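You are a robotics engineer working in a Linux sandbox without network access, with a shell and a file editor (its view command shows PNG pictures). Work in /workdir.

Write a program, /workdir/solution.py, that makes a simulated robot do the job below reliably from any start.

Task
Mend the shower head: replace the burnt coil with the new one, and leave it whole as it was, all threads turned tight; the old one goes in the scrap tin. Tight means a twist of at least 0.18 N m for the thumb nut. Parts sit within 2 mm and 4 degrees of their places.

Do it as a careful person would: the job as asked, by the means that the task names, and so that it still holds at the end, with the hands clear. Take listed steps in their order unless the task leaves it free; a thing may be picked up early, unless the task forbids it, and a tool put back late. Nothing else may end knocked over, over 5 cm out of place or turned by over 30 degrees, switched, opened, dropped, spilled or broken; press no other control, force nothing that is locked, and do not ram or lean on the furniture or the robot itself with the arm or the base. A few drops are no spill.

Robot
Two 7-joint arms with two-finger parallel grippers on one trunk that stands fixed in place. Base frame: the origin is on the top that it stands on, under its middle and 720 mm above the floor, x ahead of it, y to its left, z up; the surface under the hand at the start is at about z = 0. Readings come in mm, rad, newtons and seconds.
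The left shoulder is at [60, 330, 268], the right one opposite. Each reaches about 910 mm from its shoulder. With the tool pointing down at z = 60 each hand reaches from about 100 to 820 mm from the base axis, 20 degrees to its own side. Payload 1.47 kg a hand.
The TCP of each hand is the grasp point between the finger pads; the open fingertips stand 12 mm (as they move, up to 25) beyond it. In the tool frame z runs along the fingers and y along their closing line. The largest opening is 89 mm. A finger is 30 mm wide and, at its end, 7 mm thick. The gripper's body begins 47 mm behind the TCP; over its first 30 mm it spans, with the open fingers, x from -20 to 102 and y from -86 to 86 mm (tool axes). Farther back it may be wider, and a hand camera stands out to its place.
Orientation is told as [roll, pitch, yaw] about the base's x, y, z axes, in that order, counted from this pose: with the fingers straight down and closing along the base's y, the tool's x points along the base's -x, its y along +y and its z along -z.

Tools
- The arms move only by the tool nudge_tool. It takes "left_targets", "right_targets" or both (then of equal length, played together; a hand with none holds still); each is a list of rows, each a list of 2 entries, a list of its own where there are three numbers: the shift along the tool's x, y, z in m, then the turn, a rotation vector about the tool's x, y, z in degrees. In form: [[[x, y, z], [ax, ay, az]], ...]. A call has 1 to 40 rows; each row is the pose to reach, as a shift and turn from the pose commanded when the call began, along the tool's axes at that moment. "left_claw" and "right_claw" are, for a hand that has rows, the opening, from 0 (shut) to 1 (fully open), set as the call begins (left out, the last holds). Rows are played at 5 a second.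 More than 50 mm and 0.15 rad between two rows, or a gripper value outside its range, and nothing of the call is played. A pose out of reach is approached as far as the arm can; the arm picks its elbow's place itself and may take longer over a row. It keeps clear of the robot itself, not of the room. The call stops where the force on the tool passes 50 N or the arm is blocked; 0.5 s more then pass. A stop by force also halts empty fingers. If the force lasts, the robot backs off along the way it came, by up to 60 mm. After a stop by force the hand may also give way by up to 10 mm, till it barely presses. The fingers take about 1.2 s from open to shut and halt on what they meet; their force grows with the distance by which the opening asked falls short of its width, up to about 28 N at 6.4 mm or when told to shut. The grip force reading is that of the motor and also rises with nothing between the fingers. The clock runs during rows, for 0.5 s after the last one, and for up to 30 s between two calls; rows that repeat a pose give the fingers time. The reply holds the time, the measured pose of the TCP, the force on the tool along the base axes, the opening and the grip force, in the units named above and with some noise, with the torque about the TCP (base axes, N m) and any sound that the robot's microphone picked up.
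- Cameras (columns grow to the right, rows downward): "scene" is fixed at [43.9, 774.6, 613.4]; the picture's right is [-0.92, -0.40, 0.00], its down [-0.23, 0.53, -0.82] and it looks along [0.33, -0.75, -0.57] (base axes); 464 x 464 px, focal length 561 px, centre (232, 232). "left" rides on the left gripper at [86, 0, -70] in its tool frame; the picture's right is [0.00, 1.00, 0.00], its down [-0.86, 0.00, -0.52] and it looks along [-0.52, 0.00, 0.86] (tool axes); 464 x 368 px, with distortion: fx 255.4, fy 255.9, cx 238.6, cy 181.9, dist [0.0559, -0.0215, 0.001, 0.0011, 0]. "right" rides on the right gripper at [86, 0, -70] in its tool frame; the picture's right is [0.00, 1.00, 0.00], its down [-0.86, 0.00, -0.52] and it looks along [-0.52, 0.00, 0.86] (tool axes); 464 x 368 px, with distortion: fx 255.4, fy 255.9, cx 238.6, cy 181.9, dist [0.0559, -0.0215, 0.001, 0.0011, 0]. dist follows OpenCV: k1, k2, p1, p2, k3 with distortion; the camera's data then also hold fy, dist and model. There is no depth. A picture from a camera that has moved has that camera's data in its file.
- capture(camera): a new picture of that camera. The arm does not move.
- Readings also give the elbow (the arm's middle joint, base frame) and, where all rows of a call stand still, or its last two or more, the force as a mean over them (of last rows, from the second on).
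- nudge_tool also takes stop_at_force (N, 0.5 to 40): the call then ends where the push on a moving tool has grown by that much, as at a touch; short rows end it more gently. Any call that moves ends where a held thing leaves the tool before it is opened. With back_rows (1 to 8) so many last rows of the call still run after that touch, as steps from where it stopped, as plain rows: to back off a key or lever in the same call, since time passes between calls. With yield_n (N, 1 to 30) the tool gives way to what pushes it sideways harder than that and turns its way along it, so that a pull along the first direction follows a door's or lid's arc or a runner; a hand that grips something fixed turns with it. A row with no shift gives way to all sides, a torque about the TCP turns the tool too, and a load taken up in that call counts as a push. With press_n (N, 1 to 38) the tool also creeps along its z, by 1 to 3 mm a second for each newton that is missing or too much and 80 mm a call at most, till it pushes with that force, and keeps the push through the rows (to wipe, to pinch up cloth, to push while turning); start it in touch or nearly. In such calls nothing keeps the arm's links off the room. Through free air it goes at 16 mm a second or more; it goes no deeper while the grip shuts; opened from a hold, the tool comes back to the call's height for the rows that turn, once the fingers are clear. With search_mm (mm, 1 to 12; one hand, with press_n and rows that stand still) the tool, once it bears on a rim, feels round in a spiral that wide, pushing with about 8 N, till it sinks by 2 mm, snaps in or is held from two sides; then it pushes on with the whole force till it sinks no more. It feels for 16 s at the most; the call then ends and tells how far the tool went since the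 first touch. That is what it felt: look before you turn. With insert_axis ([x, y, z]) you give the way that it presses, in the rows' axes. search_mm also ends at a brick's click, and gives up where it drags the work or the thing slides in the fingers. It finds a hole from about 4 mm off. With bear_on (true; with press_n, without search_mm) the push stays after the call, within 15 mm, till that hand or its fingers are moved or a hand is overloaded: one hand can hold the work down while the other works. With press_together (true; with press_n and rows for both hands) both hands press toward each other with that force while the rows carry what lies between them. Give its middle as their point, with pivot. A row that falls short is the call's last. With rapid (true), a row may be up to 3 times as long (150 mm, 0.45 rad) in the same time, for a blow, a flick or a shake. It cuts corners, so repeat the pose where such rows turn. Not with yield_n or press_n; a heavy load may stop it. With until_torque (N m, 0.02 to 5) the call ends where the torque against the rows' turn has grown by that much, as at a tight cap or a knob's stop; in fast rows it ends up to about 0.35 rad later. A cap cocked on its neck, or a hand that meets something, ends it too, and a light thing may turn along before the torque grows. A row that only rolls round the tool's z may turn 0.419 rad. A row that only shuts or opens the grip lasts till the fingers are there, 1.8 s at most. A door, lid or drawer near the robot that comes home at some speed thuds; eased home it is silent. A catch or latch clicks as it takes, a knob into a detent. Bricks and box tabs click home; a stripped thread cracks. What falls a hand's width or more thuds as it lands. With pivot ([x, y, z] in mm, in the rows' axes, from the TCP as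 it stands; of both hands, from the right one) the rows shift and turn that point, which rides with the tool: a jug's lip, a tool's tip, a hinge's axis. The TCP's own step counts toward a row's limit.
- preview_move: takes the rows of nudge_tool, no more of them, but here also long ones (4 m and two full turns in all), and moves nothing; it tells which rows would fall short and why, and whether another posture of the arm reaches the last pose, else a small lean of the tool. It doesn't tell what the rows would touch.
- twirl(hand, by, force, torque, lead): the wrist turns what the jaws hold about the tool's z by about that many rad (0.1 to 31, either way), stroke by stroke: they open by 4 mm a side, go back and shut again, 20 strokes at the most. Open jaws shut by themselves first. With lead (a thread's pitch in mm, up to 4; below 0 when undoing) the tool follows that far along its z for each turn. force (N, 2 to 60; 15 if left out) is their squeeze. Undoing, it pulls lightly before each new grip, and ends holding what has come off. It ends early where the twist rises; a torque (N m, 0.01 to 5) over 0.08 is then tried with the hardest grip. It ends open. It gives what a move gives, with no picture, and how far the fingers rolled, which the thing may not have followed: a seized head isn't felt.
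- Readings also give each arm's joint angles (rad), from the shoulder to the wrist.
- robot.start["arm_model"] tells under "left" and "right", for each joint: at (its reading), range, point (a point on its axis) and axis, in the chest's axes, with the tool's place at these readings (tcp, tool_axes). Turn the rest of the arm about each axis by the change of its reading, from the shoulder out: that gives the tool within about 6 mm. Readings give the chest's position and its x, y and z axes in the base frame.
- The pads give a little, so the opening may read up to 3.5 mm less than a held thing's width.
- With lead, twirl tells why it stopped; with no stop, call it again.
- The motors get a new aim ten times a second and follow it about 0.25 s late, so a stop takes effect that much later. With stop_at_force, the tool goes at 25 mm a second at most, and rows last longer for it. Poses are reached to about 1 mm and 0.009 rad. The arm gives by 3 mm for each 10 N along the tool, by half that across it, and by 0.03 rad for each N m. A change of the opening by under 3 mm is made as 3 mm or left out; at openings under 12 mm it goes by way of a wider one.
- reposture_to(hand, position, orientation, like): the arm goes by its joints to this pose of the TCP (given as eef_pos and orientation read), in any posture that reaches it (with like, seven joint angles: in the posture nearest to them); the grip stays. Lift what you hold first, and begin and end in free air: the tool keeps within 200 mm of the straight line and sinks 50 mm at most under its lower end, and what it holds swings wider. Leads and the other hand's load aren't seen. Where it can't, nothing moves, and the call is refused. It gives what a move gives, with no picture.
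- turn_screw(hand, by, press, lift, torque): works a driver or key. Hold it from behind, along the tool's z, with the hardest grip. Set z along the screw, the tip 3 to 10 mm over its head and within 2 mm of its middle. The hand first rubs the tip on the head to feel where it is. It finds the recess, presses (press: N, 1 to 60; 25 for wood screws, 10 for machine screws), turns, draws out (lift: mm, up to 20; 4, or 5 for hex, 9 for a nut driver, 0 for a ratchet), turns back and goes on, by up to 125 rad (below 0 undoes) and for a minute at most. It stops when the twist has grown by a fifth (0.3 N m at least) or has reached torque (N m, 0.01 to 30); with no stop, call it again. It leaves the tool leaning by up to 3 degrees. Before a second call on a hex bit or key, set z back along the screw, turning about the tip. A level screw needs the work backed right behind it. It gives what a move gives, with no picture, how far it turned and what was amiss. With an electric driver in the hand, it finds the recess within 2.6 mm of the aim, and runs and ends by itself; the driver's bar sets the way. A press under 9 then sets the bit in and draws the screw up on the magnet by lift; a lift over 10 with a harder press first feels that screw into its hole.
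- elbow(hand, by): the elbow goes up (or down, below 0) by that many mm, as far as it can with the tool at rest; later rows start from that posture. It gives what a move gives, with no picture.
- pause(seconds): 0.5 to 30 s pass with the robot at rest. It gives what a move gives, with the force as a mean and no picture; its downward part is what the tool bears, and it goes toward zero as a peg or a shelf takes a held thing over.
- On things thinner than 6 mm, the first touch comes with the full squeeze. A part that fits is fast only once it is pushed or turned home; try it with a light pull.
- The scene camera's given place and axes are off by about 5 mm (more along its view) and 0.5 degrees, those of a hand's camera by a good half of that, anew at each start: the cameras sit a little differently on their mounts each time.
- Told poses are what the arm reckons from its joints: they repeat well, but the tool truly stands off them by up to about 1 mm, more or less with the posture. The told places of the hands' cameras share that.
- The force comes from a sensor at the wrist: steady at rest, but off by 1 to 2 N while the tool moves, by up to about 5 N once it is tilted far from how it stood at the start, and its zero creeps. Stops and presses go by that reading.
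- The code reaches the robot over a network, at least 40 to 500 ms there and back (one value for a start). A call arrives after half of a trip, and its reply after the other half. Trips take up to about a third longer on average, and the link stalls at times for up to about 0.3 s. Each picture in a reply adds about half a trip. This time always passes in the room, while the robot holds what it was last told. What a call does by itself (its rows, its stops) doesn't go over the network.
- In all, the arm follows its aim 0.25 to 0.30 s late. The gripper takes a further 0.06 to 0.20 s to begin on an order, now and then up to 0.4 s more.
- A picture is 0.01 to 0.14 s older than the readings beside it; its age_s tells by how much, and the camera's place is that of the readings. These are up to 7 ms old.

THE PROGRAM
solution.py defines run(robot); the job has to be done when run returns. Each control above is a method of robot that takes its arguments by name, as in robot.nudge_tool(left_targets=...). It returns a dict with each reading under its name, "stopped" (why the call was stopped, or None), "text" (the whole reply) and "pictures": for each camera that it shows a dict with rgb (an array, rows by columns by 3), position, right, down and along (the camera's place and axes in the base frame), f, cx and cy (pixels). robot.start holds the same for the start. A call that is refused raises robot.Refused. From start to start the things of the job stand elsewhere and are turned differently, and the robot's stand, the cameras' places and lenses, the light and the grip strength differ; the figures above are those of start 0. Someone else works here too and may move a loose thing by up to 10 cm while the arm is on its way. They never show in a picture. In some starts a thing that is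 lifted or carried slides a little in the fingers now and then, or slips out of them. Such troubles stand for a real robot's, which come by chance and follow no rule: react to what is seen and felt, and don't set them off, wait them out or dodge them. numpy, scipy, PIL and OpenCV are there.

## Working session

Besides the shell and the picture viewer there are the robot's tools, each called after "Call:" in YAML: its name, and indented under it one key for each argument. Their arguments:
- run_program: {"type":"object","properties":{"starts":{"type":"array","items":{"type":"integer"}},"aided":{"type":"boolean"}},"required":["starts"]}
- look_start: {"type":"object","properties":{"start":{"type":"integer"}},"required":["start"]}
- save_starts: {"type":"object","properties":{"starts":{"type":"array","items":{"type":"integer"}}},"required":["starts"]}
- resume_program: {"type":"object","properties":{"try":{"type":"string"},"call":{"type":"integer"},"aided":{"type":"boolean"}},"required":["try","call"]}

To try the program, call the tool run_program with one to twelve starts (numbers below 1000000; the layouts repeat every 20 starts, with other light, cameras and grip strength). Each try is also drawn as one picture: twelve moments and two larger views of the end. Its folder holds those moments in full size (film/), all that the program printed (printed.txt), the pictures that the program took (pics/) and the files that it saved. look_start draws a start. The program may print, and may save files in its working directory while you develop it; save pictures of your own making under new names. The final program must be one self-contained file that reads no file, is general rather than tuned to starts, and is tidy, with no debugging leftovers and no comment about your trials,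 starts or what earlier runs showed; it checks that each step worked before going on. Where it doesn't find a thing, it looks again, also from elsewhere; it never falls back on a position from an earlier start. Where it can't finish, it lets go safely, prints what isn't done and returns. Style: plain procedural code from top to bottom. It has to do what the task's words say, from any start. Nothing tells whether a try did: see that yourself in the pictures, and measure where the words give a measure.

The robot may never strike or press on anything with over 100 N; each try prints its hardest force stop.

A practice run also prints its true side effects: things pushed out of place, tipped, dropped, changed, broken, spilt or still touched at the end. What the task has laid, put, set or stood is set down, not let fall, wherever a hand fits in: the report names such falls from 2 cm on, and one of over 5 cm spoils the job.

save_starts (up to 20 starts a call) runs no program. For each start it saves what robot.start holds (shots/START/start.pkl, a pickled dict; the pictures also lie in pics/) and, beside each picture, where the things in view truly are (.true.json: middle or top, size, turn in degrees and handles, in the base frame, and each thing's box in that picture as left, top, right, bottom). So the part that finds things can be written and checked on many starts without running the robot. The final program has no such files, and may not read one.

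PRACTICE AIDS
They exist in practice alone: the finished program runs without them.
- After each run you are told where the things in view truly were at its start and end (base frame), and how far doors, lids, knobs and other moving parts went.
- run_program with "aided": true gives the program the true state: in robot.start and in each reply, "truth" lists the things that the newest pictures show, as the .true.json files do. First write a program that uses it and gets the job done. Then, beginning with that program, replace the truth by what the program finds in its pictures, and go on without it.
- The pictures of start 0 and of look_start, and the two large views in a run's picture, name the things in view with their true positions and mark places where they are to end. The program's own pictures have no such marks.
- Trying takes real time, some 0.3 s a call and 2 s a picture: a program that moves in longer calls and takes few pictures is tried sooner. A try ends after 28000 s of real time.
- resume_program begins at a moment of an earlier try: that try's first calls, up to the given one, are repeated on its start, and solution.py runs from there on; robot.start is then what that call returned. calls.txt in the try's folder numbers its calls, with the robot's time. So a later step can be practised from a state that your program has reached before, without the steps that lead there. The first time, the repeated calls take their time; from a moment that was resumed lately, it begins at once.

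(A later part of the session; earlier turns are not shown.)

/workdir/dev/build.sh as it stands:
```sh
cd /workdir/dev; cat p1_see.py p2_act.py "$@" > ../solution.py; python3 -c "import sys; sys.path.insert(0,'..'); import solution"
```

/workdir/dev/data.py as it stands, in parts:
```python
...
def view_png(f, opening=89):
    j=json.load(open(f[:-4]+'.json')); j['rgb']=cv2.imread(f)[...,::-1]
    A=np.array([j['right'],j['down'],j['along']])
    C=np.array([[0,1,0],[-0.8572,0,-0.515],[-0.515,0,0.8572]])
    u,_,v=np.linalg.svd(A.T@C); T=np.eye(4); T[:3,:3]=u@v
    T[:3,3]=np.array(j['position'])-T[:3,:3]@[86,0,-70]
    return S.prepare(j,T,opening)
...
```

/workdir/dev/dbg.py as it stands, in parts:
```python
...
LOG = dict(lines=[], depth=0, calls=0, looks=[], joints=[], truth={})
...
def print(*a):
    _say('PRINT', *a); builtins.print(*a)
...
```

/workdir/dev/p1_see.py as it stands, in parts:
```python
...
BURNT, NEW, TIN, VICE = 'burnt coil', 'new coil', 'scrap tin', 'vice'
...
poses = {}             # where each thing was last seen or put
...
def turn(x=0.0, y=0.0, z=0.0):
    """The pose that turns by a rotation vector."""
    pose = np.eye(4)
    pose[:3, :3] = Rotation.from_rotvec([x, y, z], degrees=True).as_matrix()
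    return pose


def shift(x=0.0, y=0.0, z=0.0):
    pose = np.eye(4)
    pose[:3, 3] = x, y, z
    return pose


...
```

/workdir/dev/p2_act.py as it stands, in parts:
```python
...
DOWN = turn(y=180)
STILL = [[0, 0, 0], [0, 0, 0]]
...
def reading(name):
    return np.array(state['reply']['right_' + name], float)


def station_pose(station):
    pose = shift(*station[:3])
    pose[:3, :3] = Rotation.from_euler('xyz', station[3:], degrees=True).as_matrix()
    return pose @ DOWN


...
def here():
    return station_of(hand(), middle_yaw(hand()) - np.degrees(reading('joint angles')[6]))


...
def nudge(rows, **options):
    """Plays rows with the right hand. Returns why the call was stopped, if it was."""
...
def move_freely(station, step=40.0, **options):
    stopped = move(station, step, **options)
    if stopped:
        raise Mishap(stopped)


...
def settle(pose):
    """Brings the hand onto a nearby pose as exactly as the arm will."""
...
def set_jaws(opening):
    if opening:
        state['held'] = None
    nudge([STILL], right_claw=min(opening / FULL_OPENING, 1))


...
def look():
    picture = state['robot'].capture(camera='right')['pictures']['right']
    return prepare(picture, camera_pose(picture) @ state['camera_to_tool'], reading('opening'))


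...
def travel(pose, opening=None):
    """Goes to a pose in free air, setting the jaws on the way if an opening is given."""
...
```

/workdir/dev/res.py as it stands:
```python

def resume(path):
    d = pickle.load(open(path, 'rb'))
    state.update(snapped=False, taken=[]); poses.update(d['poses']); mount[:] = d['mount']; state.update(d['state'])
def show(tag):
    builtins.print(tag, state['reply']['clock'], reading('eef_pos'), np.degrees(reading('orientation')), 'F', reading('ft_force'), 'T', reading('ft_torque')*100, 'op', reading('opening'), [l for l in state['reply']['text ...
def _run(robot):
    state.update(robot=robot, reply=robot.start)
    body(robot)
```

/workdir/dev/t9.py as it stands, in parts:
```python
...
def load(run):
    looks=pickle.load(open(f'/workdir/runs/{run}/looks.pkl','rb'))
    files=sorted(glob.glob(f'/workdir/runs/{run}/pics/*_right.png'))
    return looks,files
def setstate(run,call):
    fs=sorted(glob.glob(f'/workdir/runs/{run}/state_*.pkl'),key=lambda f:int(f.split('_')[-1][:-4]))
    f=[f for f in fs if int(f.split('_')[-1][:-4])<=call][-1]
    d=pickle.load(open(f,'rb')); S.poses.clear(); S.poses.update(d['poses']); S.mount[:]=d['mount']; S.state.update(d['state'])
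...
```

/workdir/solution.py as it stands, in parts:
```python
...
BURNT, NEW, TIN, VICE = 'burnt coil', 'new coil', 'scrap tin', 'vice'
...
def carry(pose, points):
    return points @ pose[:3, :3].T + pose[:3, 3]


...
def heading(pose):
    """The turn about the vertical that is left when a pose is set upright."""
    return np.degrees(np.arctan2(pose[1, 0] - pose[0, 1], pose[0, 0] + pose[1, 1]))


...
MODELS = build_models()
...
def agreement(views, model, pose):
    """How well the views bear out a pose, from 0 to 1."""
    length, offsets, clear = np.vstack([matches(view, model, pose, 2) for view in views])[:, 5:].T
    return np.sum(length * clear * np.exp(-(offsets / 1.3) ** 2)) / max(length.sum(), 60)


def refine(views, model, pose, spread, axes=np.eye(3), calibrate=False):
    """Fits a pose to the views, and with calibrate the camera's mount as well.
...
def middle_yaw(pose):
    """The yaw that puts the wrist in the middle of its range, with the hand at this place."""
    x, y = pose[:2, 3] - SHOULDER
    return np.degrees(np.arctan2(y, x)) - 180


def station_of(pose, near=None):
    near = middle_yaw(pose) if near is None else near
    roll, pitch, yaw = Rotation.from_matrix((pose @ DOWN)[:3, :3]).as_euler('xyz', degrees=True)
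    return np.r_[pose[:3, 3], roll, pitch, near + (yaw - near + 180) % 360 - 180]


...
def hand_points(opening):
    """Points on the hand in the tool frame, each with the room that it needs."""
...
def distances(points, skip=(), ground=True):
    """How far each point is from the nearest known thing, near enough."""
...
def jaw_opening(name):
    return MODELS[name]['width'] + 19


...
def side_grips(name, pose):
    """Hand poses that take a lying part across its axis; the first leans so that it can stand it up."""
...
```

View /workdir/runs/022_start51/film.png

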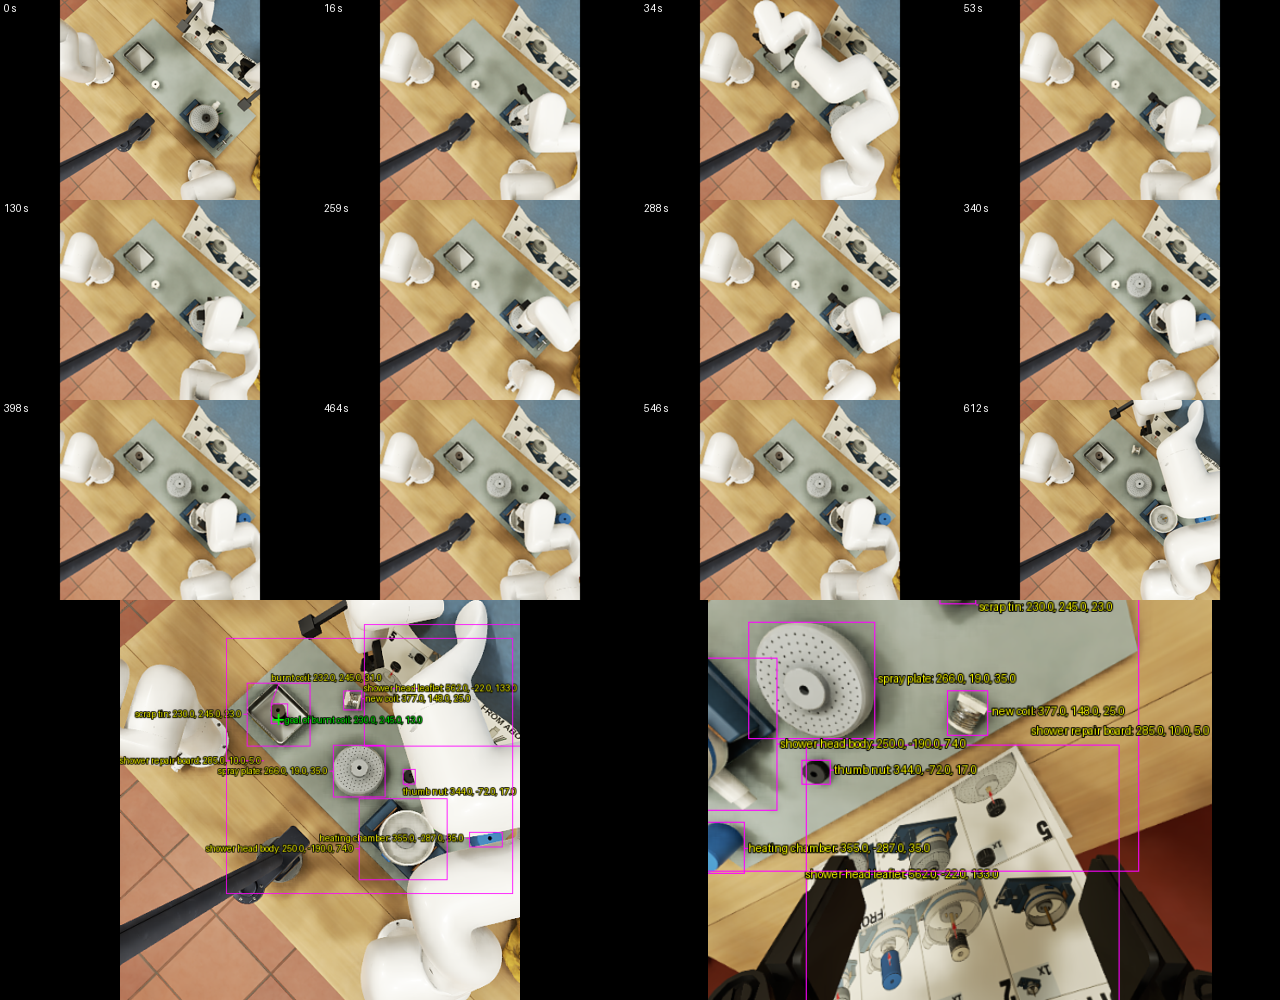

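```bash
cd /workdir/runs; grep -n "> handle" 022_start20/log.txt; ls 022_start20/state_*; cat ../dev/e1.py | head -40; cd ../dev; cat > e1.py <<'EOF'
def body(robot):
    import glob
    resume('/workdir/runs/022_start20/state_%d.pkl' % CALL)
    pose = poses[NEW]
    travel(pose @ shift(z=39.5 + 60) @ turn(z=-90 + 32 + 0) @ DOWN, 54)
    def truth():
        look(); return LOG['truth'].get(NEW)
    for off in (0, 5, 10, 14, 18, 22, 27, 32, 36, 45, 54, 63, 72, 81, 90, 100, 108):
        (x, y, z), yaw, _ = truth()
        station = np.array([x, y, 9 + 39.5, 0, 0, yaw - 90 + off - (0 if yaw - 90 + off < 10 else 360)])
        while station[5] < -250: station[5] += 180
        move_freely(np.r_[station[:2], max(here()[2], 48.5), station[3:]])
        move_freely(station, 10)
        settle(station_pose(station))
        set_jaws(0)
        nudge([STILL] * 5)
        t = truth()
        builtins.print('off', off, 'before', yaw, 'hand', round(here()[5], 1), 'after', t, 'op', reading('opening'), 'rel', round((here()[5] + 90 - t[1]) % 180, 1))
        set_jaws(54)
EOF
```

```text
8: 34   49.5 > handle thumb nut park
30: 74  295.9 > handle spray plate park
44: 99  331.4 > handle heating chamber park
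58:119  361.2 > handle burnt coil scrap
74:141  397.2 > handle new coil plug_in
93:177  451.3 > handle heating chamber refit
110:205  491.3 > handle spray plate refit
127:240  541.4 > handle thumb nut screw_on
022_start20/state_108.pkl
022_start20/state_119.pkl
022_start20/state_128.pkl
022_start20/state_141.pkl
022_start20/state_154.pkl
022_start20/state_177.pkl
022_start20/state_186.pkl
022_start20/state_205.pkl
022_start20/state_218.pkl
022_start20/state_240.pkl
022_start20/state_253.pkl
022_start20/state_280.pkl
022_start20/state_46.pkl
022_start20/state_74.pkl
022_start20/state_85.pkl
022_start20/state_99.pkl
def body(robot):
    resume('/workdir/runs/019_start13/state_275.pkl')
    show('start'); builtins.print(reading('joint angles')*57.3)
    state['reply'] = robot.twirl(hand='right', by=31, force=25, lead=1.25, torque=0.3)
    show('twirl'); builtins.print(reading('joint angles')*57.3, [l for l in state['reply']['text'].split('\n') if not l.startswith(('left', 'right_', 'chest', 'clock'))])
    look()
    for k in range(4):
        state['reply'] = robot.twirl(hand='right', by=4, force=25, lead=1.25, torque=0.3)
        show('twirl'); builtins.print(reading('joint angles')*57.3, [l for l in state['reply']['text'].split('\n') if not l.startswith(('left', 'right_', 'chest', 'clock'))])
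        if state['reply']['stopped']: break
```

```bash
cd /workdir/dev; sed -i 's/% CALL/% 141/' e1.py; bash build.sh dbg.py res.py e1.py
```

```text
(no output)
```

Call:
resume_program:
  try: "022_start20"
  call: 141
  aided: true

```text
start 20: the program ran to its end; ended at 574 s after 137 calls; force stops 0; side effects: none; picture: runs/023_start20/film.png
truly, at the start (base frame, mm): spray plate middle [225.0, -110.0, 103.0], turned -90.0 degrees; new coil middle [195.0, 52.0, 27.0], turned -32.0 degrees; thumb nut middle [225.0, -110.0, 137.0], turned -90.0 degrees; scrap tin top [230.0, 295.0, 13.0], turned -90.0 degrees; shower head body middle [249.0, -140.0, 74.0], turned -90.0 degrees; shower head leaflet middle [563.0, 109.0, 133.0], turned -89.0 degrees; shower repair board middle [285.0, 60.0, 5.0], turned -90.0 degrees
truly, at the end (base frame, mm): heating chamber middle [355.0, -238.0, 35.0], turned -91.0 degrees; spray plate middle [315.0, 118.0, 35.0], turned -90.0 degrees; new coil middle [202.0, 56.0, 27.0], turned -29.0 degrees; thumb nut middle [343.0, -21.0, 17.0], turned 26.0 degrees; burnt coil middle [231.0, 295.0, 31.0], turned -91.0 degrees; scrap tin top [230.0, 295.0, 13.0], turned -90.0 degrees; shower repair board middle [285.0, 60.0, 5.0], turned -90.0 degrees; shower head body middle [249.0, -140.0, 74.0], turned -90.0 degrees; scrap tin middle [230.0, 295.0, 23.0], turned -90.0 degrees; shower head leaflet middle [563.0, 109.0, 133.0], turned -89.0 degrees
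off 0 before -32.0 hand -122.1 after ([195.0, 52.0, 27.0], -32.0, 0) op 34.4 rel 179.9
off 5 before -32.0 hand -116.9 after ([195.0, 52.0, 27.0], -32.0, 0) op 34.1 rel 5.1
off 10 before -32.0 hand -112.2 after ([195.0, 52.0, 27.0], -32.0, 0) op 34.1 rel 9.8
off 14 before -32.0 hand -107.7 after ([195.0, 52.0, 27.0], -32.0, 0) op 33.2 rel 14.3
off 18 before -32.0 hand -104.0 after ([195.0, 52.0, 27.0], -32.0, 0) op 32.9 rel 18.0
off 22 before -32.0 hand -100.2 after ([196.0, 51.0, 27.0], -32.0, 0) op 33.2 rel 21.8
off 27 before -32.0 hand -94.9 after ([197.0, 52.0, 27.0], -31.0, 0) op 33.5 rel 26.1
off 32 before -31.0 hand -89.2 after ([198.0, 52.0, 27.0], -30.0, 0) op 34.1 rel 30.8
off 36 before -30.0 hand -84.1 after ([199.0, 52.0, 27.0], -30.0, 0) op 34.4 rel 35.9
off 45 before -30.0 hand -75.0 after ([199.0, 52.0, 27.0], -30.0, 0) op 34.1 rel 45.0
off 54 before -30.0 hand -65.8 after ([199.0, 52.0, 27.0], -30.0, 0) op 32.9 rel 54.2
off 63 before -30.0 hand -57.0 after ([200.0, 53.0, 27.0], -30.0, 0) op 34.1 rel 63.0
off 72 before -30.0 hand -47.8 after ([201.0, 54.0, 27.0], -29.0, 0) op 34.4 rel 71.2
off 81 before -29.0 hand -37.6 after ([202.0, 55.0, 27.0], -30.0, 1) op 33.5 rel 82.4
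off 90 before -30.0 hand -29.8 after ([202.0, 55.0, 27.0], -30.0, 0) op 32.9 rel 90.2
off 100 before -30.0 hand -20.2 after ([202.0, 56.0, 27.0], -29.0, 0) op 34.1 rel 98.8
off 108 before -29.0 hand -10.9 after ([202.0, 56.0, 27.0], -29.0, 0) op 34.4 rel 108.1
END clock 574.2 calls 137
```

```bash
cd /workdir/dev; bash build.sh dbg.py; cat t9.py; echo ------; cat data.py; echo -----; ls ../runs/022_start51/pics | head -30; cat t11.py
```

```text
import sys; sys.path.insert(0,'/workdir')
import solution as S, data, pickle, glob, numpy as np
data.S=S
from data import *
def load(run):
    looks=pickle.load(open(f'/workdir/runs/{run}/looks.pkl','rb'))
    files=sorted(glob.glob(f'/workdir/runs/{run}/pics/*_right.png'))
    return looks,files
def setstate(run,call):
    fs=sorted(glob.glob(f'/workdir/runs/{run}/state_*.pkl'),key=lambda f:int(f.split('_')[-1][:-4]))
    f=[f for f in fs if int(f.split('_')[-1][:-4])<=call][-1]
    d=pickle.load(open(f,'rb')); S.poses.clear(); S.poses.update(d['poses']); S.mount[:]=d['mount']; S.state.update(d['state'])
if __name__=='__main__':
  ims=[]
  for run in ('017_start0','017_start12'):
    looks,files=load(run); print(len(looks),len(files),files[-1],looks[-1][0])
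    for l in looks[-22:]: print(l[0],{k:v for k,v in l[3].items() if k in(S.PLATE,S.CHAMBER,S.NEW)})
    setstate(run,999)
    views=[view_png(f,l[1]) for f,l in zip(files[-2:],looks[-2:])]
    m=S.MODELS[S.NUT]; p=S.poses[S.VICE]@S.shift(z=129)
    print(S.agreement(views,m,p),S.right_tone(views,m,p))
    ims+=[overlay(v,[(m,p)]) for v in views]
  sheet(ims,'o.png',4)
------
import pickle, glob, numpy as np, cv2, json, time
import p1_see as S
np.set_printoptions(precision=2,suppress=True,linewidth=170)
def logs():
    out={}
    for f in sorted(glob.glob('/workdir/runs/01[12]_start*/log.pkl')):
        s=int(f.split('start')[1].split('/')[0]); out[s]=pickle.load(open(f,'rb'))
    return dict(sorted(out.items()))
def truth(e):
    return {t['name']:t for t in e['truth'] if 'centre' in t}
def sheet(ims,out,cols,scale=1.0,labels=None):
    o=[]
    for i,im in enumerate(ims):
        im=np.ascontiguousarray(im)
        if im.ndim==2: im=np.dstack([im]*3)
        im=np.clip(im,0,255).astype(np.uint8)
        if scale!=1: im=cv2.resize(im,None,fx=scale,fy=scale,interpolation=cv2.INTER_CUBIC)
        im=im.copy()
        if labels: cv2.putText(im,str(labels[i]),(3,13),0,0.45,(255,0,0),1)
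        o.append(im)
    h=max(i.shape[0] for i in o); w=max(i.shape[1] for i in o)
    o=[cv2.copyMakeBorder(i,0,h-i.shape[0],0,w-i.shape[1],0) for i in o]
    while len(o)%cols: o.append(np.zeros_like(o[0]))
    cv2.imwrite(out,np.vstack([np.hstack(o[i:i+cols]) for i in range(0,len(o),cols)])[...,::-1])
def view_of(e):
    T=np.eye(4); T[:3,:3]=e['pose'][3]; T[:3,3]=e['pose'][0]
    return S.prepare(e['pic'],T,e['opening'])
def view_png(f, opening=89):
    j=json.load(open(f[:-4]+'.json')); j['rgb']=cv2.imread(f)[...,::-1]
    A=np.array([j['right'],j['down'],j['along']])
    C=np.array([[0,1,0],[-0.8572,0,-0.515],[-0.515,0,0.8572]])
    u,_,v=np.linalg.svd(A.T@C); T=np.eye(4); T[:3,:3]=u@v
    T[:3,3]=np.array(j['position'])-T[:3,:3]@[86,0,-70]
    return S.prepare(j,T,opening)
def overlay(view, items, size=300):
    px=[S.outline(view,m,p)[1] for m,p in items]
    allp=np.vstack(px)
    centre=(allp.min(0)+allp.max(0))/2 if len(allp) else np.array([232,184.])
    half=np.ptp(allp,axis=0).max()/2+14 if len(allp) else 180; scale=size/half/2
    M=np.array([[scale,0,-(centre[0]-half)*scale],[0,scale,-(centre[1]-half)*scale]],float)
    im=np.clip(cv2.warpAffine(view['rgb'],M,(size,size),flags=cv2.INTER_CUBIC),0,255).astype(np.uint8)
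    for p,c in zip(px,[(255,0,0),(0,255,0),(0,255,255),(255,0,255)]*3):
        for q in p@M[:,:2].T+M[:,2]: cv2.circle(im,(int(q[0]*16),int(q[1]*16)),14,c,-1,cv2.LINE_AA,4)
    return im
-----
000_left.json
000_left.png
000_right.json
000_right.png
000_scene.json
000_scene.png
004_right.json
004_right.png
008_right.json
008_right.png
012_right.json
012_right.png
015_right.json
015_right.png
019_right.json
019_right.png
022_right.json
022_right.png
026_right.json
026_right.png
030_right.json
030_right.png
034_right.json
034_right.png
038_right.json
038_right.png
041_right.json
041_right.png
045_right.json
045_right.png
import sys; sys.path.insert(0,'/workdir')
import solution as S, numpy as np, json, glob, os, time
from solution import shift, turn, MODELS, NUT, PLATE, CHAMBER, NEW, TIN, VICE, BURNT
rng=np.random.default_rng(0)
L={}
for s in range(20):
    seen={}
    for f in glob.glob(f'/workdir/shots/{s}/pics/*.true.json'):
        j=json.load(open(f))
        for t in (j if isinstance(j,list) else j.get('things',j)):
            if 'centre' in t: seen.setdefault(t['name'],t)
    L[s]=seen
def ok(p,op,skip=()): return abs(S.station_of(p)[5]-S.middle_yaw(p))<=160 and S.has_room(p,S.hand_points(op),skip)
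for s,t in L.items():
  for rep in range(3):
    S.poses.clear(); S.state.update(taken=[])
    h=t[PLATE]['centre']; S.poses[VICE]=shift(h[0],h[1],0)
    S.poses.update({n:S.seat_of(n) for n in (NUT,PLATE,CHAMBER,BURNT)})
    tin=t.get(TIN,dict(centre=[230,245],yaw=90)); S.poses[TIN]=shift(*tin['centre'][:2],9)@turn(z=tin['yaw'])
    c=np.array(t[NEW]['centre'][:2])
    if rep: c=c+rng.uniform([0,-60],[100,60])
    S.poses[NEW]=shift(*c,9)
    out=[]
    for n in (NUT,PLATE,CHAMBER):
        del S.poses[n]; S.state['grip']=np.linalg.inv(shift(z=MODELS[n]['hold'])@S.DOWN)
        r=next(((room,T) for room in (50,30,12) for yaws in ([-90],[-45,-150]) for p in S.free_places(n,room) for T in S.upright_at(p,yaws) if ok(S.hand_for(T),S.jaw_opening(n))),None)
        if r is None: out.append('NONE'); continue
        S.poses[n]=r[1]; out.append(f'{r[0]} {(r[1][:2,3]-h[:2]).round()} {S.station_of(S.hand_for(r[1]))[5]:.0f}')
    g=[]
    for n in (BURNT,NEW,CHAMBER,PLATE,NUT):
        gg=next((x for x in S.end_grips(n,S.poses[n]) if ok(x,S.jaw_opening(n),[n])),None)
        g.append(None if gg is None else round(S.station_of(gg)[5])); del S.poses[n]
    print(s,out,g)
```

```bash
cd /workdir/dev; cat > t12.py <<'EOF'
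from t9 import *
from multiprocessing import Pool
from solution import shift, turn, MODELS, NEW, BURNT
def cases(run):
    looks,files=load(run); assert len(files)==len(looks)+1,(run,len(files),len(looks))
    out=[]
    for f,(call,op,mount,truth) in zip(files[1:],looks):
        t=truth.get(NEW)
        if not t or t[2] is None or t[2]>2 or not np.any(mount): continue
        j=json.load(open(f[:-4]+'.json'))
        if np.linalg.norm(np.array(j['position'])-t[0])<230 and 150>0: out.append((run,f,op,mount,t))
    return out
def job(c):
    run,f,op,mount,t=c; S.mount[:]=mount; v=view_png(f,op); m=MODELS[NEW]
    p=shift(t[0][0],t[0][1],t[0][2]-18)@turn(z=t[1]); loc=np.linalg.inv(v['tool'])@p
    if np.linalg.norm(loc[:2,3])>6: return None
    p=S.refine([v],m,p,[2,2,1,0,0,0])
    sc=[S.agreement([v],m,S.refine([v],m,p@turn(z=e),[1,1,0,0,0,0])) for e in range(-36,37,6)]
    fits=[S.refine([v],m,p@turn(z=e),[3,3,0,0,0,5]) for e in (-18,-9,0,9,18)]
    rel=(S.station_of(v['tool'])[5]+90-t[1]+90)%180-90
    return run,f[-13:-10],round(loc[2,3]),op,round(rel),np.array(sc),np.array([(S.heading(q)-t[1]+90)%180-90 for q in fits]),np.array([S.agreement([v],m,q) for q in fits])
if __name__=='__main__':
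    cs=sum((cases(r.split('/')[-1]) for r in sorted(glob.glob('/workdir/runs/022_*'))),[])
    R=[r for r in Pool(8).map(job,cs) if r]
    for r in R:
        if r[0] in('022_start51','022_start20','022_start26','022_start33'): print(*r[:5],(r[5]*100).round().astype(int),r[6].round(),(r[7]*100).round().astype(int))
EOF
nproc; time python3 t12.py
```

```text
2
022_start20 038 141 88.7 32 [58 58 58 58 59 60 64 62 60 58 60 61 58] [-18.  -6.  -0.   9.  19.] [58 60 64 61 58]
022_start20 042 141 88.7 -28 [59 59 58 60 58 59 64 59 57 58 59 59 57] [-18.  -4.  -0.   9.  21.] [60 62 64 58 59]
022_start20 167 124 53.3 0 [52 51 52 53 56 59 63 58 56 52 51 53 52] [-18.  -7.   0.  11.  15.] [53 59 62 55 54]
022_start20 169 80 53.3 0 [51 51 52 55 55 56 62 57 54 54 51 51 52] [-18.  -1.  -0.   2.  16.] [54 62 62 60 54]
022_start20 171 40 53.3 0 [54 54 56 54 57 58 64 59 54 53 53 55 55] [-21.  -1.   0.   1.  21.] [56 63 64 64 56]
022_start20 177 40 34.4 1 [52 52 56 51 53 55 61 54 52 52 51 53 51] [-23.  -1.  -0.   1.  22.] [55 60 61 61 54]
022_start20 183 40 34.4 1 [52 54 54 51 56 56 61 56 55 52 54 54 52] [-22.  -0.   0.   1.  22.] [55 61 61 61 55]
022_start20 199 121 88.7 90 [46 45 46 46 47 50 55 50 47 46 46 45 47] [-18.  -2.   0.   2.  18.] [46 53 55 54 47]
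022_start20 202 121 88.7 30 [43 42 42 43 44 46 49 48 45 46 44 43 43] [-18.  -7.  -0.   8.  14.] [43 45 49 48 44]
022_start20 218 88 53.9 90 [13 11 14 13 13 15 19 18 12 12 12 12 10] [-17.  -5.  -0.   4.  18.] [13 19 19 19 13]
022_start20 228 120 88.7 90 [15 15 13 13 13 14 14 14 13 14 14 16 16] [-18.  -9.   0.   9.  17.] [13 14 14 14 14]
022_start20 232 121 88.7 30 [10 11 10 11 11 11 10 10 10 11 11 12 11] [-19.  -9.  -0.   9.  19.] [14 12 10 10 12]
022_start20 252 114 40.0 -90 [12 12 15 12 10 13 12 11 11 11 12 11 12] [-19.  -7.  -1.   9.  18.] [13 13 13 12 11]
022_start20 265 121 88.7 -90 [20 19 19 20 19 20 22 21 19 19 20 19 20] [-20.  -8.   0.   9.  19.] [21 21 22 21 19]
022_start20 268 121 88.7 30 [19 21 21 21 24 22 21 24 20 19 21 21 19] [-19.  -7.   0.   8.  21.] [22 22 21 22 21]
022_start20 287 113 30.1 -90 [18 18 18 19 17 18 17 17 16 18 17 18 18] [-21.  -9.   1.   8.  19.] [19 18 17 18 17]
022_start20 310 121 88.7 -90 [18 18 19 18 17 19 18 19 18 17 18 18 17] [-19.  -8.   1.   8.  19.] [18 18 19 18 18]
022_start20 313 121 88.7 -30 [16 16 16 16 16 16 17 17 18 17 16 16 18] [-18.  -8.   1.   9.  19.] [16 17 16 17 17]
022_start26 038 141 88.8 43 [56 57 57 57 59 61 62 60 58 57 56 58 59] [-18.  -6.  -0.   8.  18.] [57 61 62 59 57]
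022_start26 041 141 88.8 -17 [54 53 56 57 60 62 64 60 58 54 54 54 56] [-16.  -7.   0.   3.  14.] [56 61 64 62 56]
022_start26 170 125 53.1 0 [53 53 54 54 57 60 66 61 61 56 53 52 53] [-14.  -2.   0.  10.  13.] [55 64 66 61 59]
022_start26 172 79 53.1 0 [51 51 52 55 55 58 65 57 57 55 52 51 51] [-15.  -1.   0.   6.  16.] [57 64 65 57 55]
022_start26 175 40 53.1 0 [52 51 52 52 52 56 63 56 55 52 51 51 52] [-21.  -1.   1.   2.  19.] [51 61 63 63 52]
022_start26 177 40 34.4 0 [52 54 54 54 56 56 60 55 55 53 53 53 54] [-22.  -4.  -0.   6.  21.] [54 57 60 55 53]
022_start26 182 40 34.4 0 [53 51 52 55 54 54 61 55 54 54 53 53 53] [-19.   0.   1.   1.  20.] [55 61 61 61 54]
022_start26 194 121 88.8 -90 [47 46 46 46 47 50 57 50 48 47 45 47 46] [-18.  -1.   1.   2.  18.] [46 55 57 57 47]
022_start26 197 121 88.8 30 [44 44 45 47 46 48 50 49 48 45 45 46 47] [-17.  -8.  -0.   8.  12.] [47 48 51 50 48]
022_start26 213 88 54.0 -90 [ 8  9  9  9 10 12 19 17 10  9  9  9  8] [-17.  -0.   1.   3.  17.] [ 9 19 20 19  9]
022_start26 228 120 88.8 -90 [18 18 15 15 14 15 16 16 15 14 15 17 17] [-18.  -9.   0.   9.  18.] [15 15 16 16 13]
022_start26 231 121 88.8 30 [6 6 6 7 7 8 7 6 6 7 6 6 7] [-18.  -9.   1.  11.  18.] [9 8 8 7 8]
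022_start26 246 114 39.9 -90 [ 9  9  8 10  9  9  8  8  8  9  8 11  9] [-17.  -9.   0.   9.  18.] [10 10  8 10  9]
022_start26 262 121 88.8 -90 [17 16 16 17 15 15 17 17 15 16 18 15 15] [-19.  -9.  -0.   9.  19.] [17 15 17 16 16]
022_start26 265 121 88.8 30 [14 15 15 15 15 13 14 13 14 15 14 13 12] [-19. -10.   1.   9.  17.] [14 15 15 16 15]
022_start26 283 112 29.2 -90 [15 15 16 15 16 17 15 17 16 16 15 16 17] [-19.  -9.   0.   8.  19.] [16 15 15 16 17]
022_start26 306 120 88.8 -90 [17 17 18 16 15 16 17 17 17 16 17 17 17] [-19.  -9.   1.  10.  19.] [17 15 17 16 16]
022_start26 309 121 88.8 -30 [14 14 14 14 13 14 15 14 14 15 15 15 14] [-18.  -8.  -0.  10.  19.] [14 14 14 14 15]
022_start33 040 141 88.7 45 [55 55 55 56 57 59 59 58 55 53 52 51 56] [-17.  -8.  -1.   8.  16.] [56 57 59 57 53]
022_start33 043 140 88.7 -15 [50 51 56 56 59 61 62 58 56 53 52 52 54] [-17.  -8.  -0.   5.  16.] [56 60 61 59 54]
022_start33 171 125 53.3 -1 [50 51 51 50 56 58 60 59 55 52 52 51 52] [-17.  -6.  -0.   6.  14.] [51 58 61 59 54]
022_start33 173 79 53.3 -1 [51 49 52 53 56 58 61 57 55 54 52 52 52] [-14.  -7.  -0.   5.  16.] [54 58 61 57 55]
022_start33 175 40 53.3 -1 [51 50 51 50 53 56 61 56 51 51 50 51 51] [-20.  -2.   0.   3.  19.] [51 61 62 61 50]
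022_start33 177 40 34.4 -1 [51 52 53 52 53 57 58 54 52 50 51 52 51] [-21.  -3.  -1.   3.  22.] [52 58 59 58 52]
022_start33 182 40 34.4 -1 [48 49 49 49 50 51 56 51 48 50 50 48 48] [-20.  -1.  -0.   6.  19.] [49 56 56 51 50]
022_start33 203 120 88.7 89 [41 39 40 41 41 44 48 42 40 40 41 39 41] [-17.  -3.  -1.   7.  18.] [41 47 49 42 41]
022_start33 206 121 88.7 29 [42 43 44 44 43 46 50 47 44 44 45 44 43] [-19.  -8.  -1.   6.  18.] [44 46 50 47 43]
022_start33 224 88 54.0 89 [12 11 10 11 12 15 21 17 12 11 12 12 12] [-17.  -4.  -0.   2.  18.] [11 20 21 20 12]
022_start33 244 121 88.7 89 [18 16 15 15 14 16 15 15 15 14 15 17 17] [-18.  -9.  -0.   9.  19.] [14 14 15 15 14]
022_start33 248 121 88.7 29 [7 6 6 7 7 6 8 8 7 8 7 6 7] [-19.  -9.   1.   9.  17.] [11 10  7  8 11]
022_start33 267 113 40.0 88 [11 11 12 12 10 11 12 10 10 12 11 10 11] [-18.  -8.   0.   9.  19.] [12 13 12 11 10]
022_start33 285 121 88.7 89 [19 19 18 19 20 20 18 20 19 18 20 19 18] [-19.  -9.  -1.   8.  18.] [19 18 19 18 18]
022_start33 288 121 88.7 29 [20 19 21 20 19 19 21 20 20 19 20 19 19] [-19.  -7.  -0.  10.  18.] [20 19 21 20 19]
022_start33 306 113 29.5 89 [17 15 15 16 17 18 17 17 16 16 16 15 17] [-17.  -9.   1.   8.  17.] [16 18 17 17 16]
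022_start33 335 120 88.7 89 [17 15 16 16 16 16 16 16 15 15 16 15 16] [-19.  -8.  -0.   8.  19.] [16 17 17 17 15]
022_start33 338 121 88.7 -31 [15 14 15 16 15 15 16 15 16 15 17 17 17] [-18.  -9.  -0.   9.  18.] [16 16 16 13 15]
022_start51 038 141 89.0 48 [59 57 58 58 58 59 63 60 58 57 56 54 54] [-18.  -5.  -0.   9.  18.] [58 59 64 60 57]
022_start51 041 141 89.0 -12 [55 54 54 60 63 63 68 61 61 56 55 55 55] [-14. -10.  -0.   9.  11.] [62 64 68 62 61]
022_start51 157 125 53.1 0 [54 52 53 56 58 61 67 60 62 55 53 54 52] [-15.  -2.  -1.  10.  13.] [56 66 67 60 61]
022_start51 159 80 53.1 -1 [50 50 50 54 54 56 63 56 54 54 52 51 50] [-16.  -1.  -0.   2.  16.] [54 62 64 60 54]
022_start51 161 39 53.1 -1 [50 50 50 49 50 55 60 54 53 49 51 50 50] [-19.  -1.  -0.   1.  20.] [50 61 61 60 50]
022_start51 163 40 34.6 -1 [53 53 54 55 53 58 62 55 57 53 53 53 51] [-17.  -1.  -1.   0.  22.] [54 62 63 62 54]
022_start51 168 40 33.9 -9 [52 52 56 53 55 56 62 56 55 53 52 52 54] [-22.  -0.   0.   0.  21.] [55 62 63 63 55]
022_start51 196 40 33.3 -15 [51 51 52 52 52 53 57 53 50 50 50 49 50] [-15.  -2.  -1.   4.  18.] [52 57 58 55 50]
022_start51 202 44 32.6 -18 [48 48 49 48 48 52 59 50 49 51 48 49 49] [-20.  -1.  -0.  -0.  19.] [48 59 59 60 51]
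022_start51 211 125 52.8 -17 [52 53 58 59 60 59 63 60 56 54 54 52 56] [-17.  -4.  -0.   7.  14.] [58 62 63 60 57]
022_start51 213 80 52.8 -16 [47 48 51 54 52 52 60 54 51 50 50 50 49] [-18.  -1.  -0.   2.  14.] [54 61 61 58 51]
022_start51 215 39 52.8 -16 [49 48 53 52 53 54 58 52 51 50 50 50 49] [-19.  -3.  -1.   1.  19.] [52 56 58 57 50]
022_start51 218 39 32.6 -18 [45 47 47 46 46 49 56 48 47 47 47 44 45] [-20.  -2.  -0.   1.  21.] [46 53 56 55 47]
022_start51 224 39 32.6 -18 [52 54 56 54 52 56 63 54 53 52 53 52 51] [-19.  -1.  -0.   2.  20.] [54 63 63 61 52]
022_start51 256 38 32.6 -18 [47 49 53 51 51 52 59 52 51 49 50 49 47] [-19.  -0.   0.   1.  20.] [52 59 59 58 51]
022_start51 262 39 32.6 -18 [47 47 50 49 48 51 59 49 50 49 49 49 48] [-18.  -2.  -1.   0.  20.] [49 55 58 59 50]
022_start51 273 125 52.8 -20 [52 54 56 55 57 55 62 58 57 53 53 54 55] [-18. -10.   1.   6.  16.] [56 57 63 58 55]
022_start51 275 80 52.8 -20 [45 47 48 49 49 49 57 52 49 47 49 47 48] [-17.  -1.   1.   3.  14.] [48 56 57 54 49]
022_start51 277 39 52.8 -18 [49 52 52 53 53 54 60 52 50 51 52 50 52] [-19.  -3.   0.   1.  19.] [53 56 59 59 51]
022_start51 283 40 32.6 -20 [51 50 51 51 52 52 57 53 50 50 50 49 47] [-19.  -5.  -1.   5.  21.] [51 52 58 53 50]
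022_start51 289 40 32.6 -20 [51 53 52 54 50 50 58 52 52 50 53 49 49] [-19.  -0.   0.   3.  19.] [54 58 58 55 50]
022_start51 317 40 32.6 -19 [52 53 56 56 54 54 61 54 52 53 51 52 52] [-20.  -0.   0.   1.  20.] [56 61 61 61 52]
022_start51 322 41 32.6 -19 [45 46 48 49 47 49 59 49 47 50 47 46 47] [-20.  -1.  -0.  -0.  19.] [47 58 59 59 48]
022_start51 334 124 52.8 -18 [52 53 58 60 60 59 64 60 57 56 54 53 56] [-17.  -8.  -0.   2.  14.] [59 59 64 64 56]
022_start51 336 79 52.8 -18 [45 46 47 48 50 49 59 52 49 48 49 48 48] [-16. -10.   0.   1.  15.] [49 50 59 58 50]
022_start51 338 39 52.8 -14 [49 50 53 52 53 56 59 52 51 51 51 51 52] [-17.  -2.   0.   1.  20.] [52 57 59 59 52]
022_start51 341 40 33.6 -11 [47 48 50 47 48 50 55 50 49 49 46 46 48] [-19.  -6.   0.   2.  21.] [47 50 56 53 47]
real	0m40.891s
user	1m13.406s
sys	0m5.131s
```

```bash
cd /workdir/dev; cat > t13.py <<'EOF'
from t9 import *
from solution import *
setstate('022_start51',999)
from scipy.spatial.transform import Rotation
print({k:v[:3,3] for k,v in poses.items()})
mid=np.array([377,148,25.9]); top=-58
pose=shift(*mid)@turn(z=top)@turn(y=90)@turn(z=90)@shift(z=-18); poses[NEW]=pose
pts=hand_points(jaw_opening(NEW))
for g in side_grips(NEW,pose):
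    d=distances(carry(g,pts[:,:3]),[NEW])-pts[:,3]; k=d.argmin()
    print(station_of(g), middle_yaw(g), d.min(), pts[k], carry(g,pts[k,:3]))
EOF
python3 t13.py; python3 - <<'EOF'
import json,glob
for k in range(20):
    seen={}
    for f in glob.glob(f'/workdir/shots/{k}/pics/*.true.json'):
        j=json.load(open(f))
        for t in (j if isinstance(j,list) else j.get('things',j)):
            if 'centre' in t: seen.setdefault(t['name'],t)
    l=seen.get('shower head leaflet'); n=seen['thumb nut']
    if l: print(k, [a-b for a,b in zip(l['centre'],n['centre'][:2]+[0])], l['yaw'], l.get('tilt'), l.get('size'), [x for x in seen if x not in ('thumb nut','spray plate','new coil','scrap tin','shower head body','shower head leaflet','shower repair board')])
EOF
```

```text
0 [338.0, 219.0, 133.0] -89.0 0 [420.0, 193.0, 265.0] []
1 [339.0, 259.0, 133.0] -90.0 0 [420.0, 193.0, 265.0] []
2 [320.0, 128.0, 133.0] -92.0 0 [420.0, 193.0, 265.0] ['yellow t-shirt']
3 [332.0, 277.0, 133.0] -91.0 0 [420.0, 193.0, 265.0] []
4 [333.0, 178.0, 133.0] -88.0 0 [420.0, 193.0, 265.0] ['yellow t-shirt']
5 [334.0, 97.0, 133.0] -92.0 0 [420.0, 193.0, 265.0] ['yellow t-shirt']
6 [329.0, 143.0, 133.0] -87.0 0 [420.0, 193.0, 265.0] ['yellow t-shirt']
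7 [349.0, 170.0, 133.0] -91.0 0 [420.0, 193.0, 265.0] ['yellow t-shirt']
8 [326.0, 166.0, 133.0] -88.0 0 [420.0, 193.0, 265.0] []
9 [327.0, 89.0, 133.0] -85.0 0 [420.0, 193.0, 265.0] ['yellow t-shirt']
10 [331.0, 184.0, 133.0] -87.0 0 [420.0, 193.0, 265.0] ['yellow t-shirt']
11 [337.0, 138.0, 133.0] -86.0 0 [420.0, 193.0, 265.0] ['yellow t-shirt']
12 [326.0, 200.0, 133.0] -94.0 0 [420.0, 193.0, 265.0] []
13 [321.0, 117.0, 133.0] -90.0 0 [420.0, 193.0, 265.0] []
14 [328.0, 141.0, 133.0] -93.0 0 [420.0, 193.0, 265.0] []
15 [327.0, 126.0, 133.0] -94.0 0 [420.0, 193.0, 265.0] []
16 [323.0, 189.0, 133.0] -94.0 0 [420.0, 193.0, 265.0] []
17 [341.0, 176.0, 133.0] -87.0 0 [420.0, 193.0, 265.0] []
18 [330.0, 172.0, 133.0] -92.0 0 [420.0, 193.0, 265.0] []
19 [338.0, 148.0, 133.0] -86.0 0 [420.0, 193.0, 265.0] ['yellow t-shirt']Traceback (most recent call last):
  File "/workdir/dev/t13.py", line 5, in <module>
    print({k:v[:3,3] for k,v in poses.items()})
    ~~~~~^^^^^^^^^^^^^^^^^^^^^^^^^^^^^^^^^^^^^^
  File "/workdir/solution.py", line 1165, in print
    _say('PRINT', *a); builtins.print(*a)
    ~~~~^^^^^^^^^^^^^
  File "/workdir/solution.py", line 1162, in _say
    LOG['lines'].append(f"{LOG['calls']:3d} {state['reply']['clock']:6.1f} " + ' ' * LOG['depth'] + ' '.join(str(x) for x in a))
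                                             ~~~~~^^^^^^^^^
KeyError: 'reply'
```

```bash
cd /workdir/dev; sed -i 's/^from solution import \*$/from solution import *\nfrom builtins import print/' t13.py; python3 t13.py
```

```text
{'vice': array([ 225.17, -160.35,    0.  ]), 'scrap tin': array([230.44, 244.99,   9.  ]), 'thumb nut': array([343.48, -73.45,   9.  ]), 'spray plate': array([265.5 ,  18.78,   9.  ]), 'heating chamber': array([ 355.38, -288.14,    9.  ]), 'burnt coil': array([231.56, 245.3 ,  13.  ])}
[ 385.31  134.7    40.22    0.    -25.   -238.  ] -124.99320789911211 -66.70116975719515 [102. -86. -47.   9.] [517.75  85.04  39.71]
[ 381.77  140.37   37.7     0.     -0.   -238.  ] -124.37526941849268 -40.19364533558445 [102. -86. -47.   9.] [508.75  99.44  84.7 ]
[381.77 140.37  37.7    0.     0.   -58.  ] -124.37526941849268 -0.5641032850263059 [-20.  86. -47.   9.] [465.3  168.98  84.7 ]
[385.31 134.7   40.22   0.    25.   -58.  ] -124.99320789911211 -16.68927075615281 [-20.  86. -47.   9.] [478.37 148.06  74.36]
[378.23 146.03  40.22  -0.   -25.   -58.  ] -123.7631063788904 -6.1909435948357014 [102. -86. -47.   9.] [245.79 195.7   39.71]
[ 378.23  146.03   40.22    0.     25.   -238.  ] -123.7631063788904 -5.981431253060322 [102. -86. -47.   9.] [489.62 130.05 125.92]
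```

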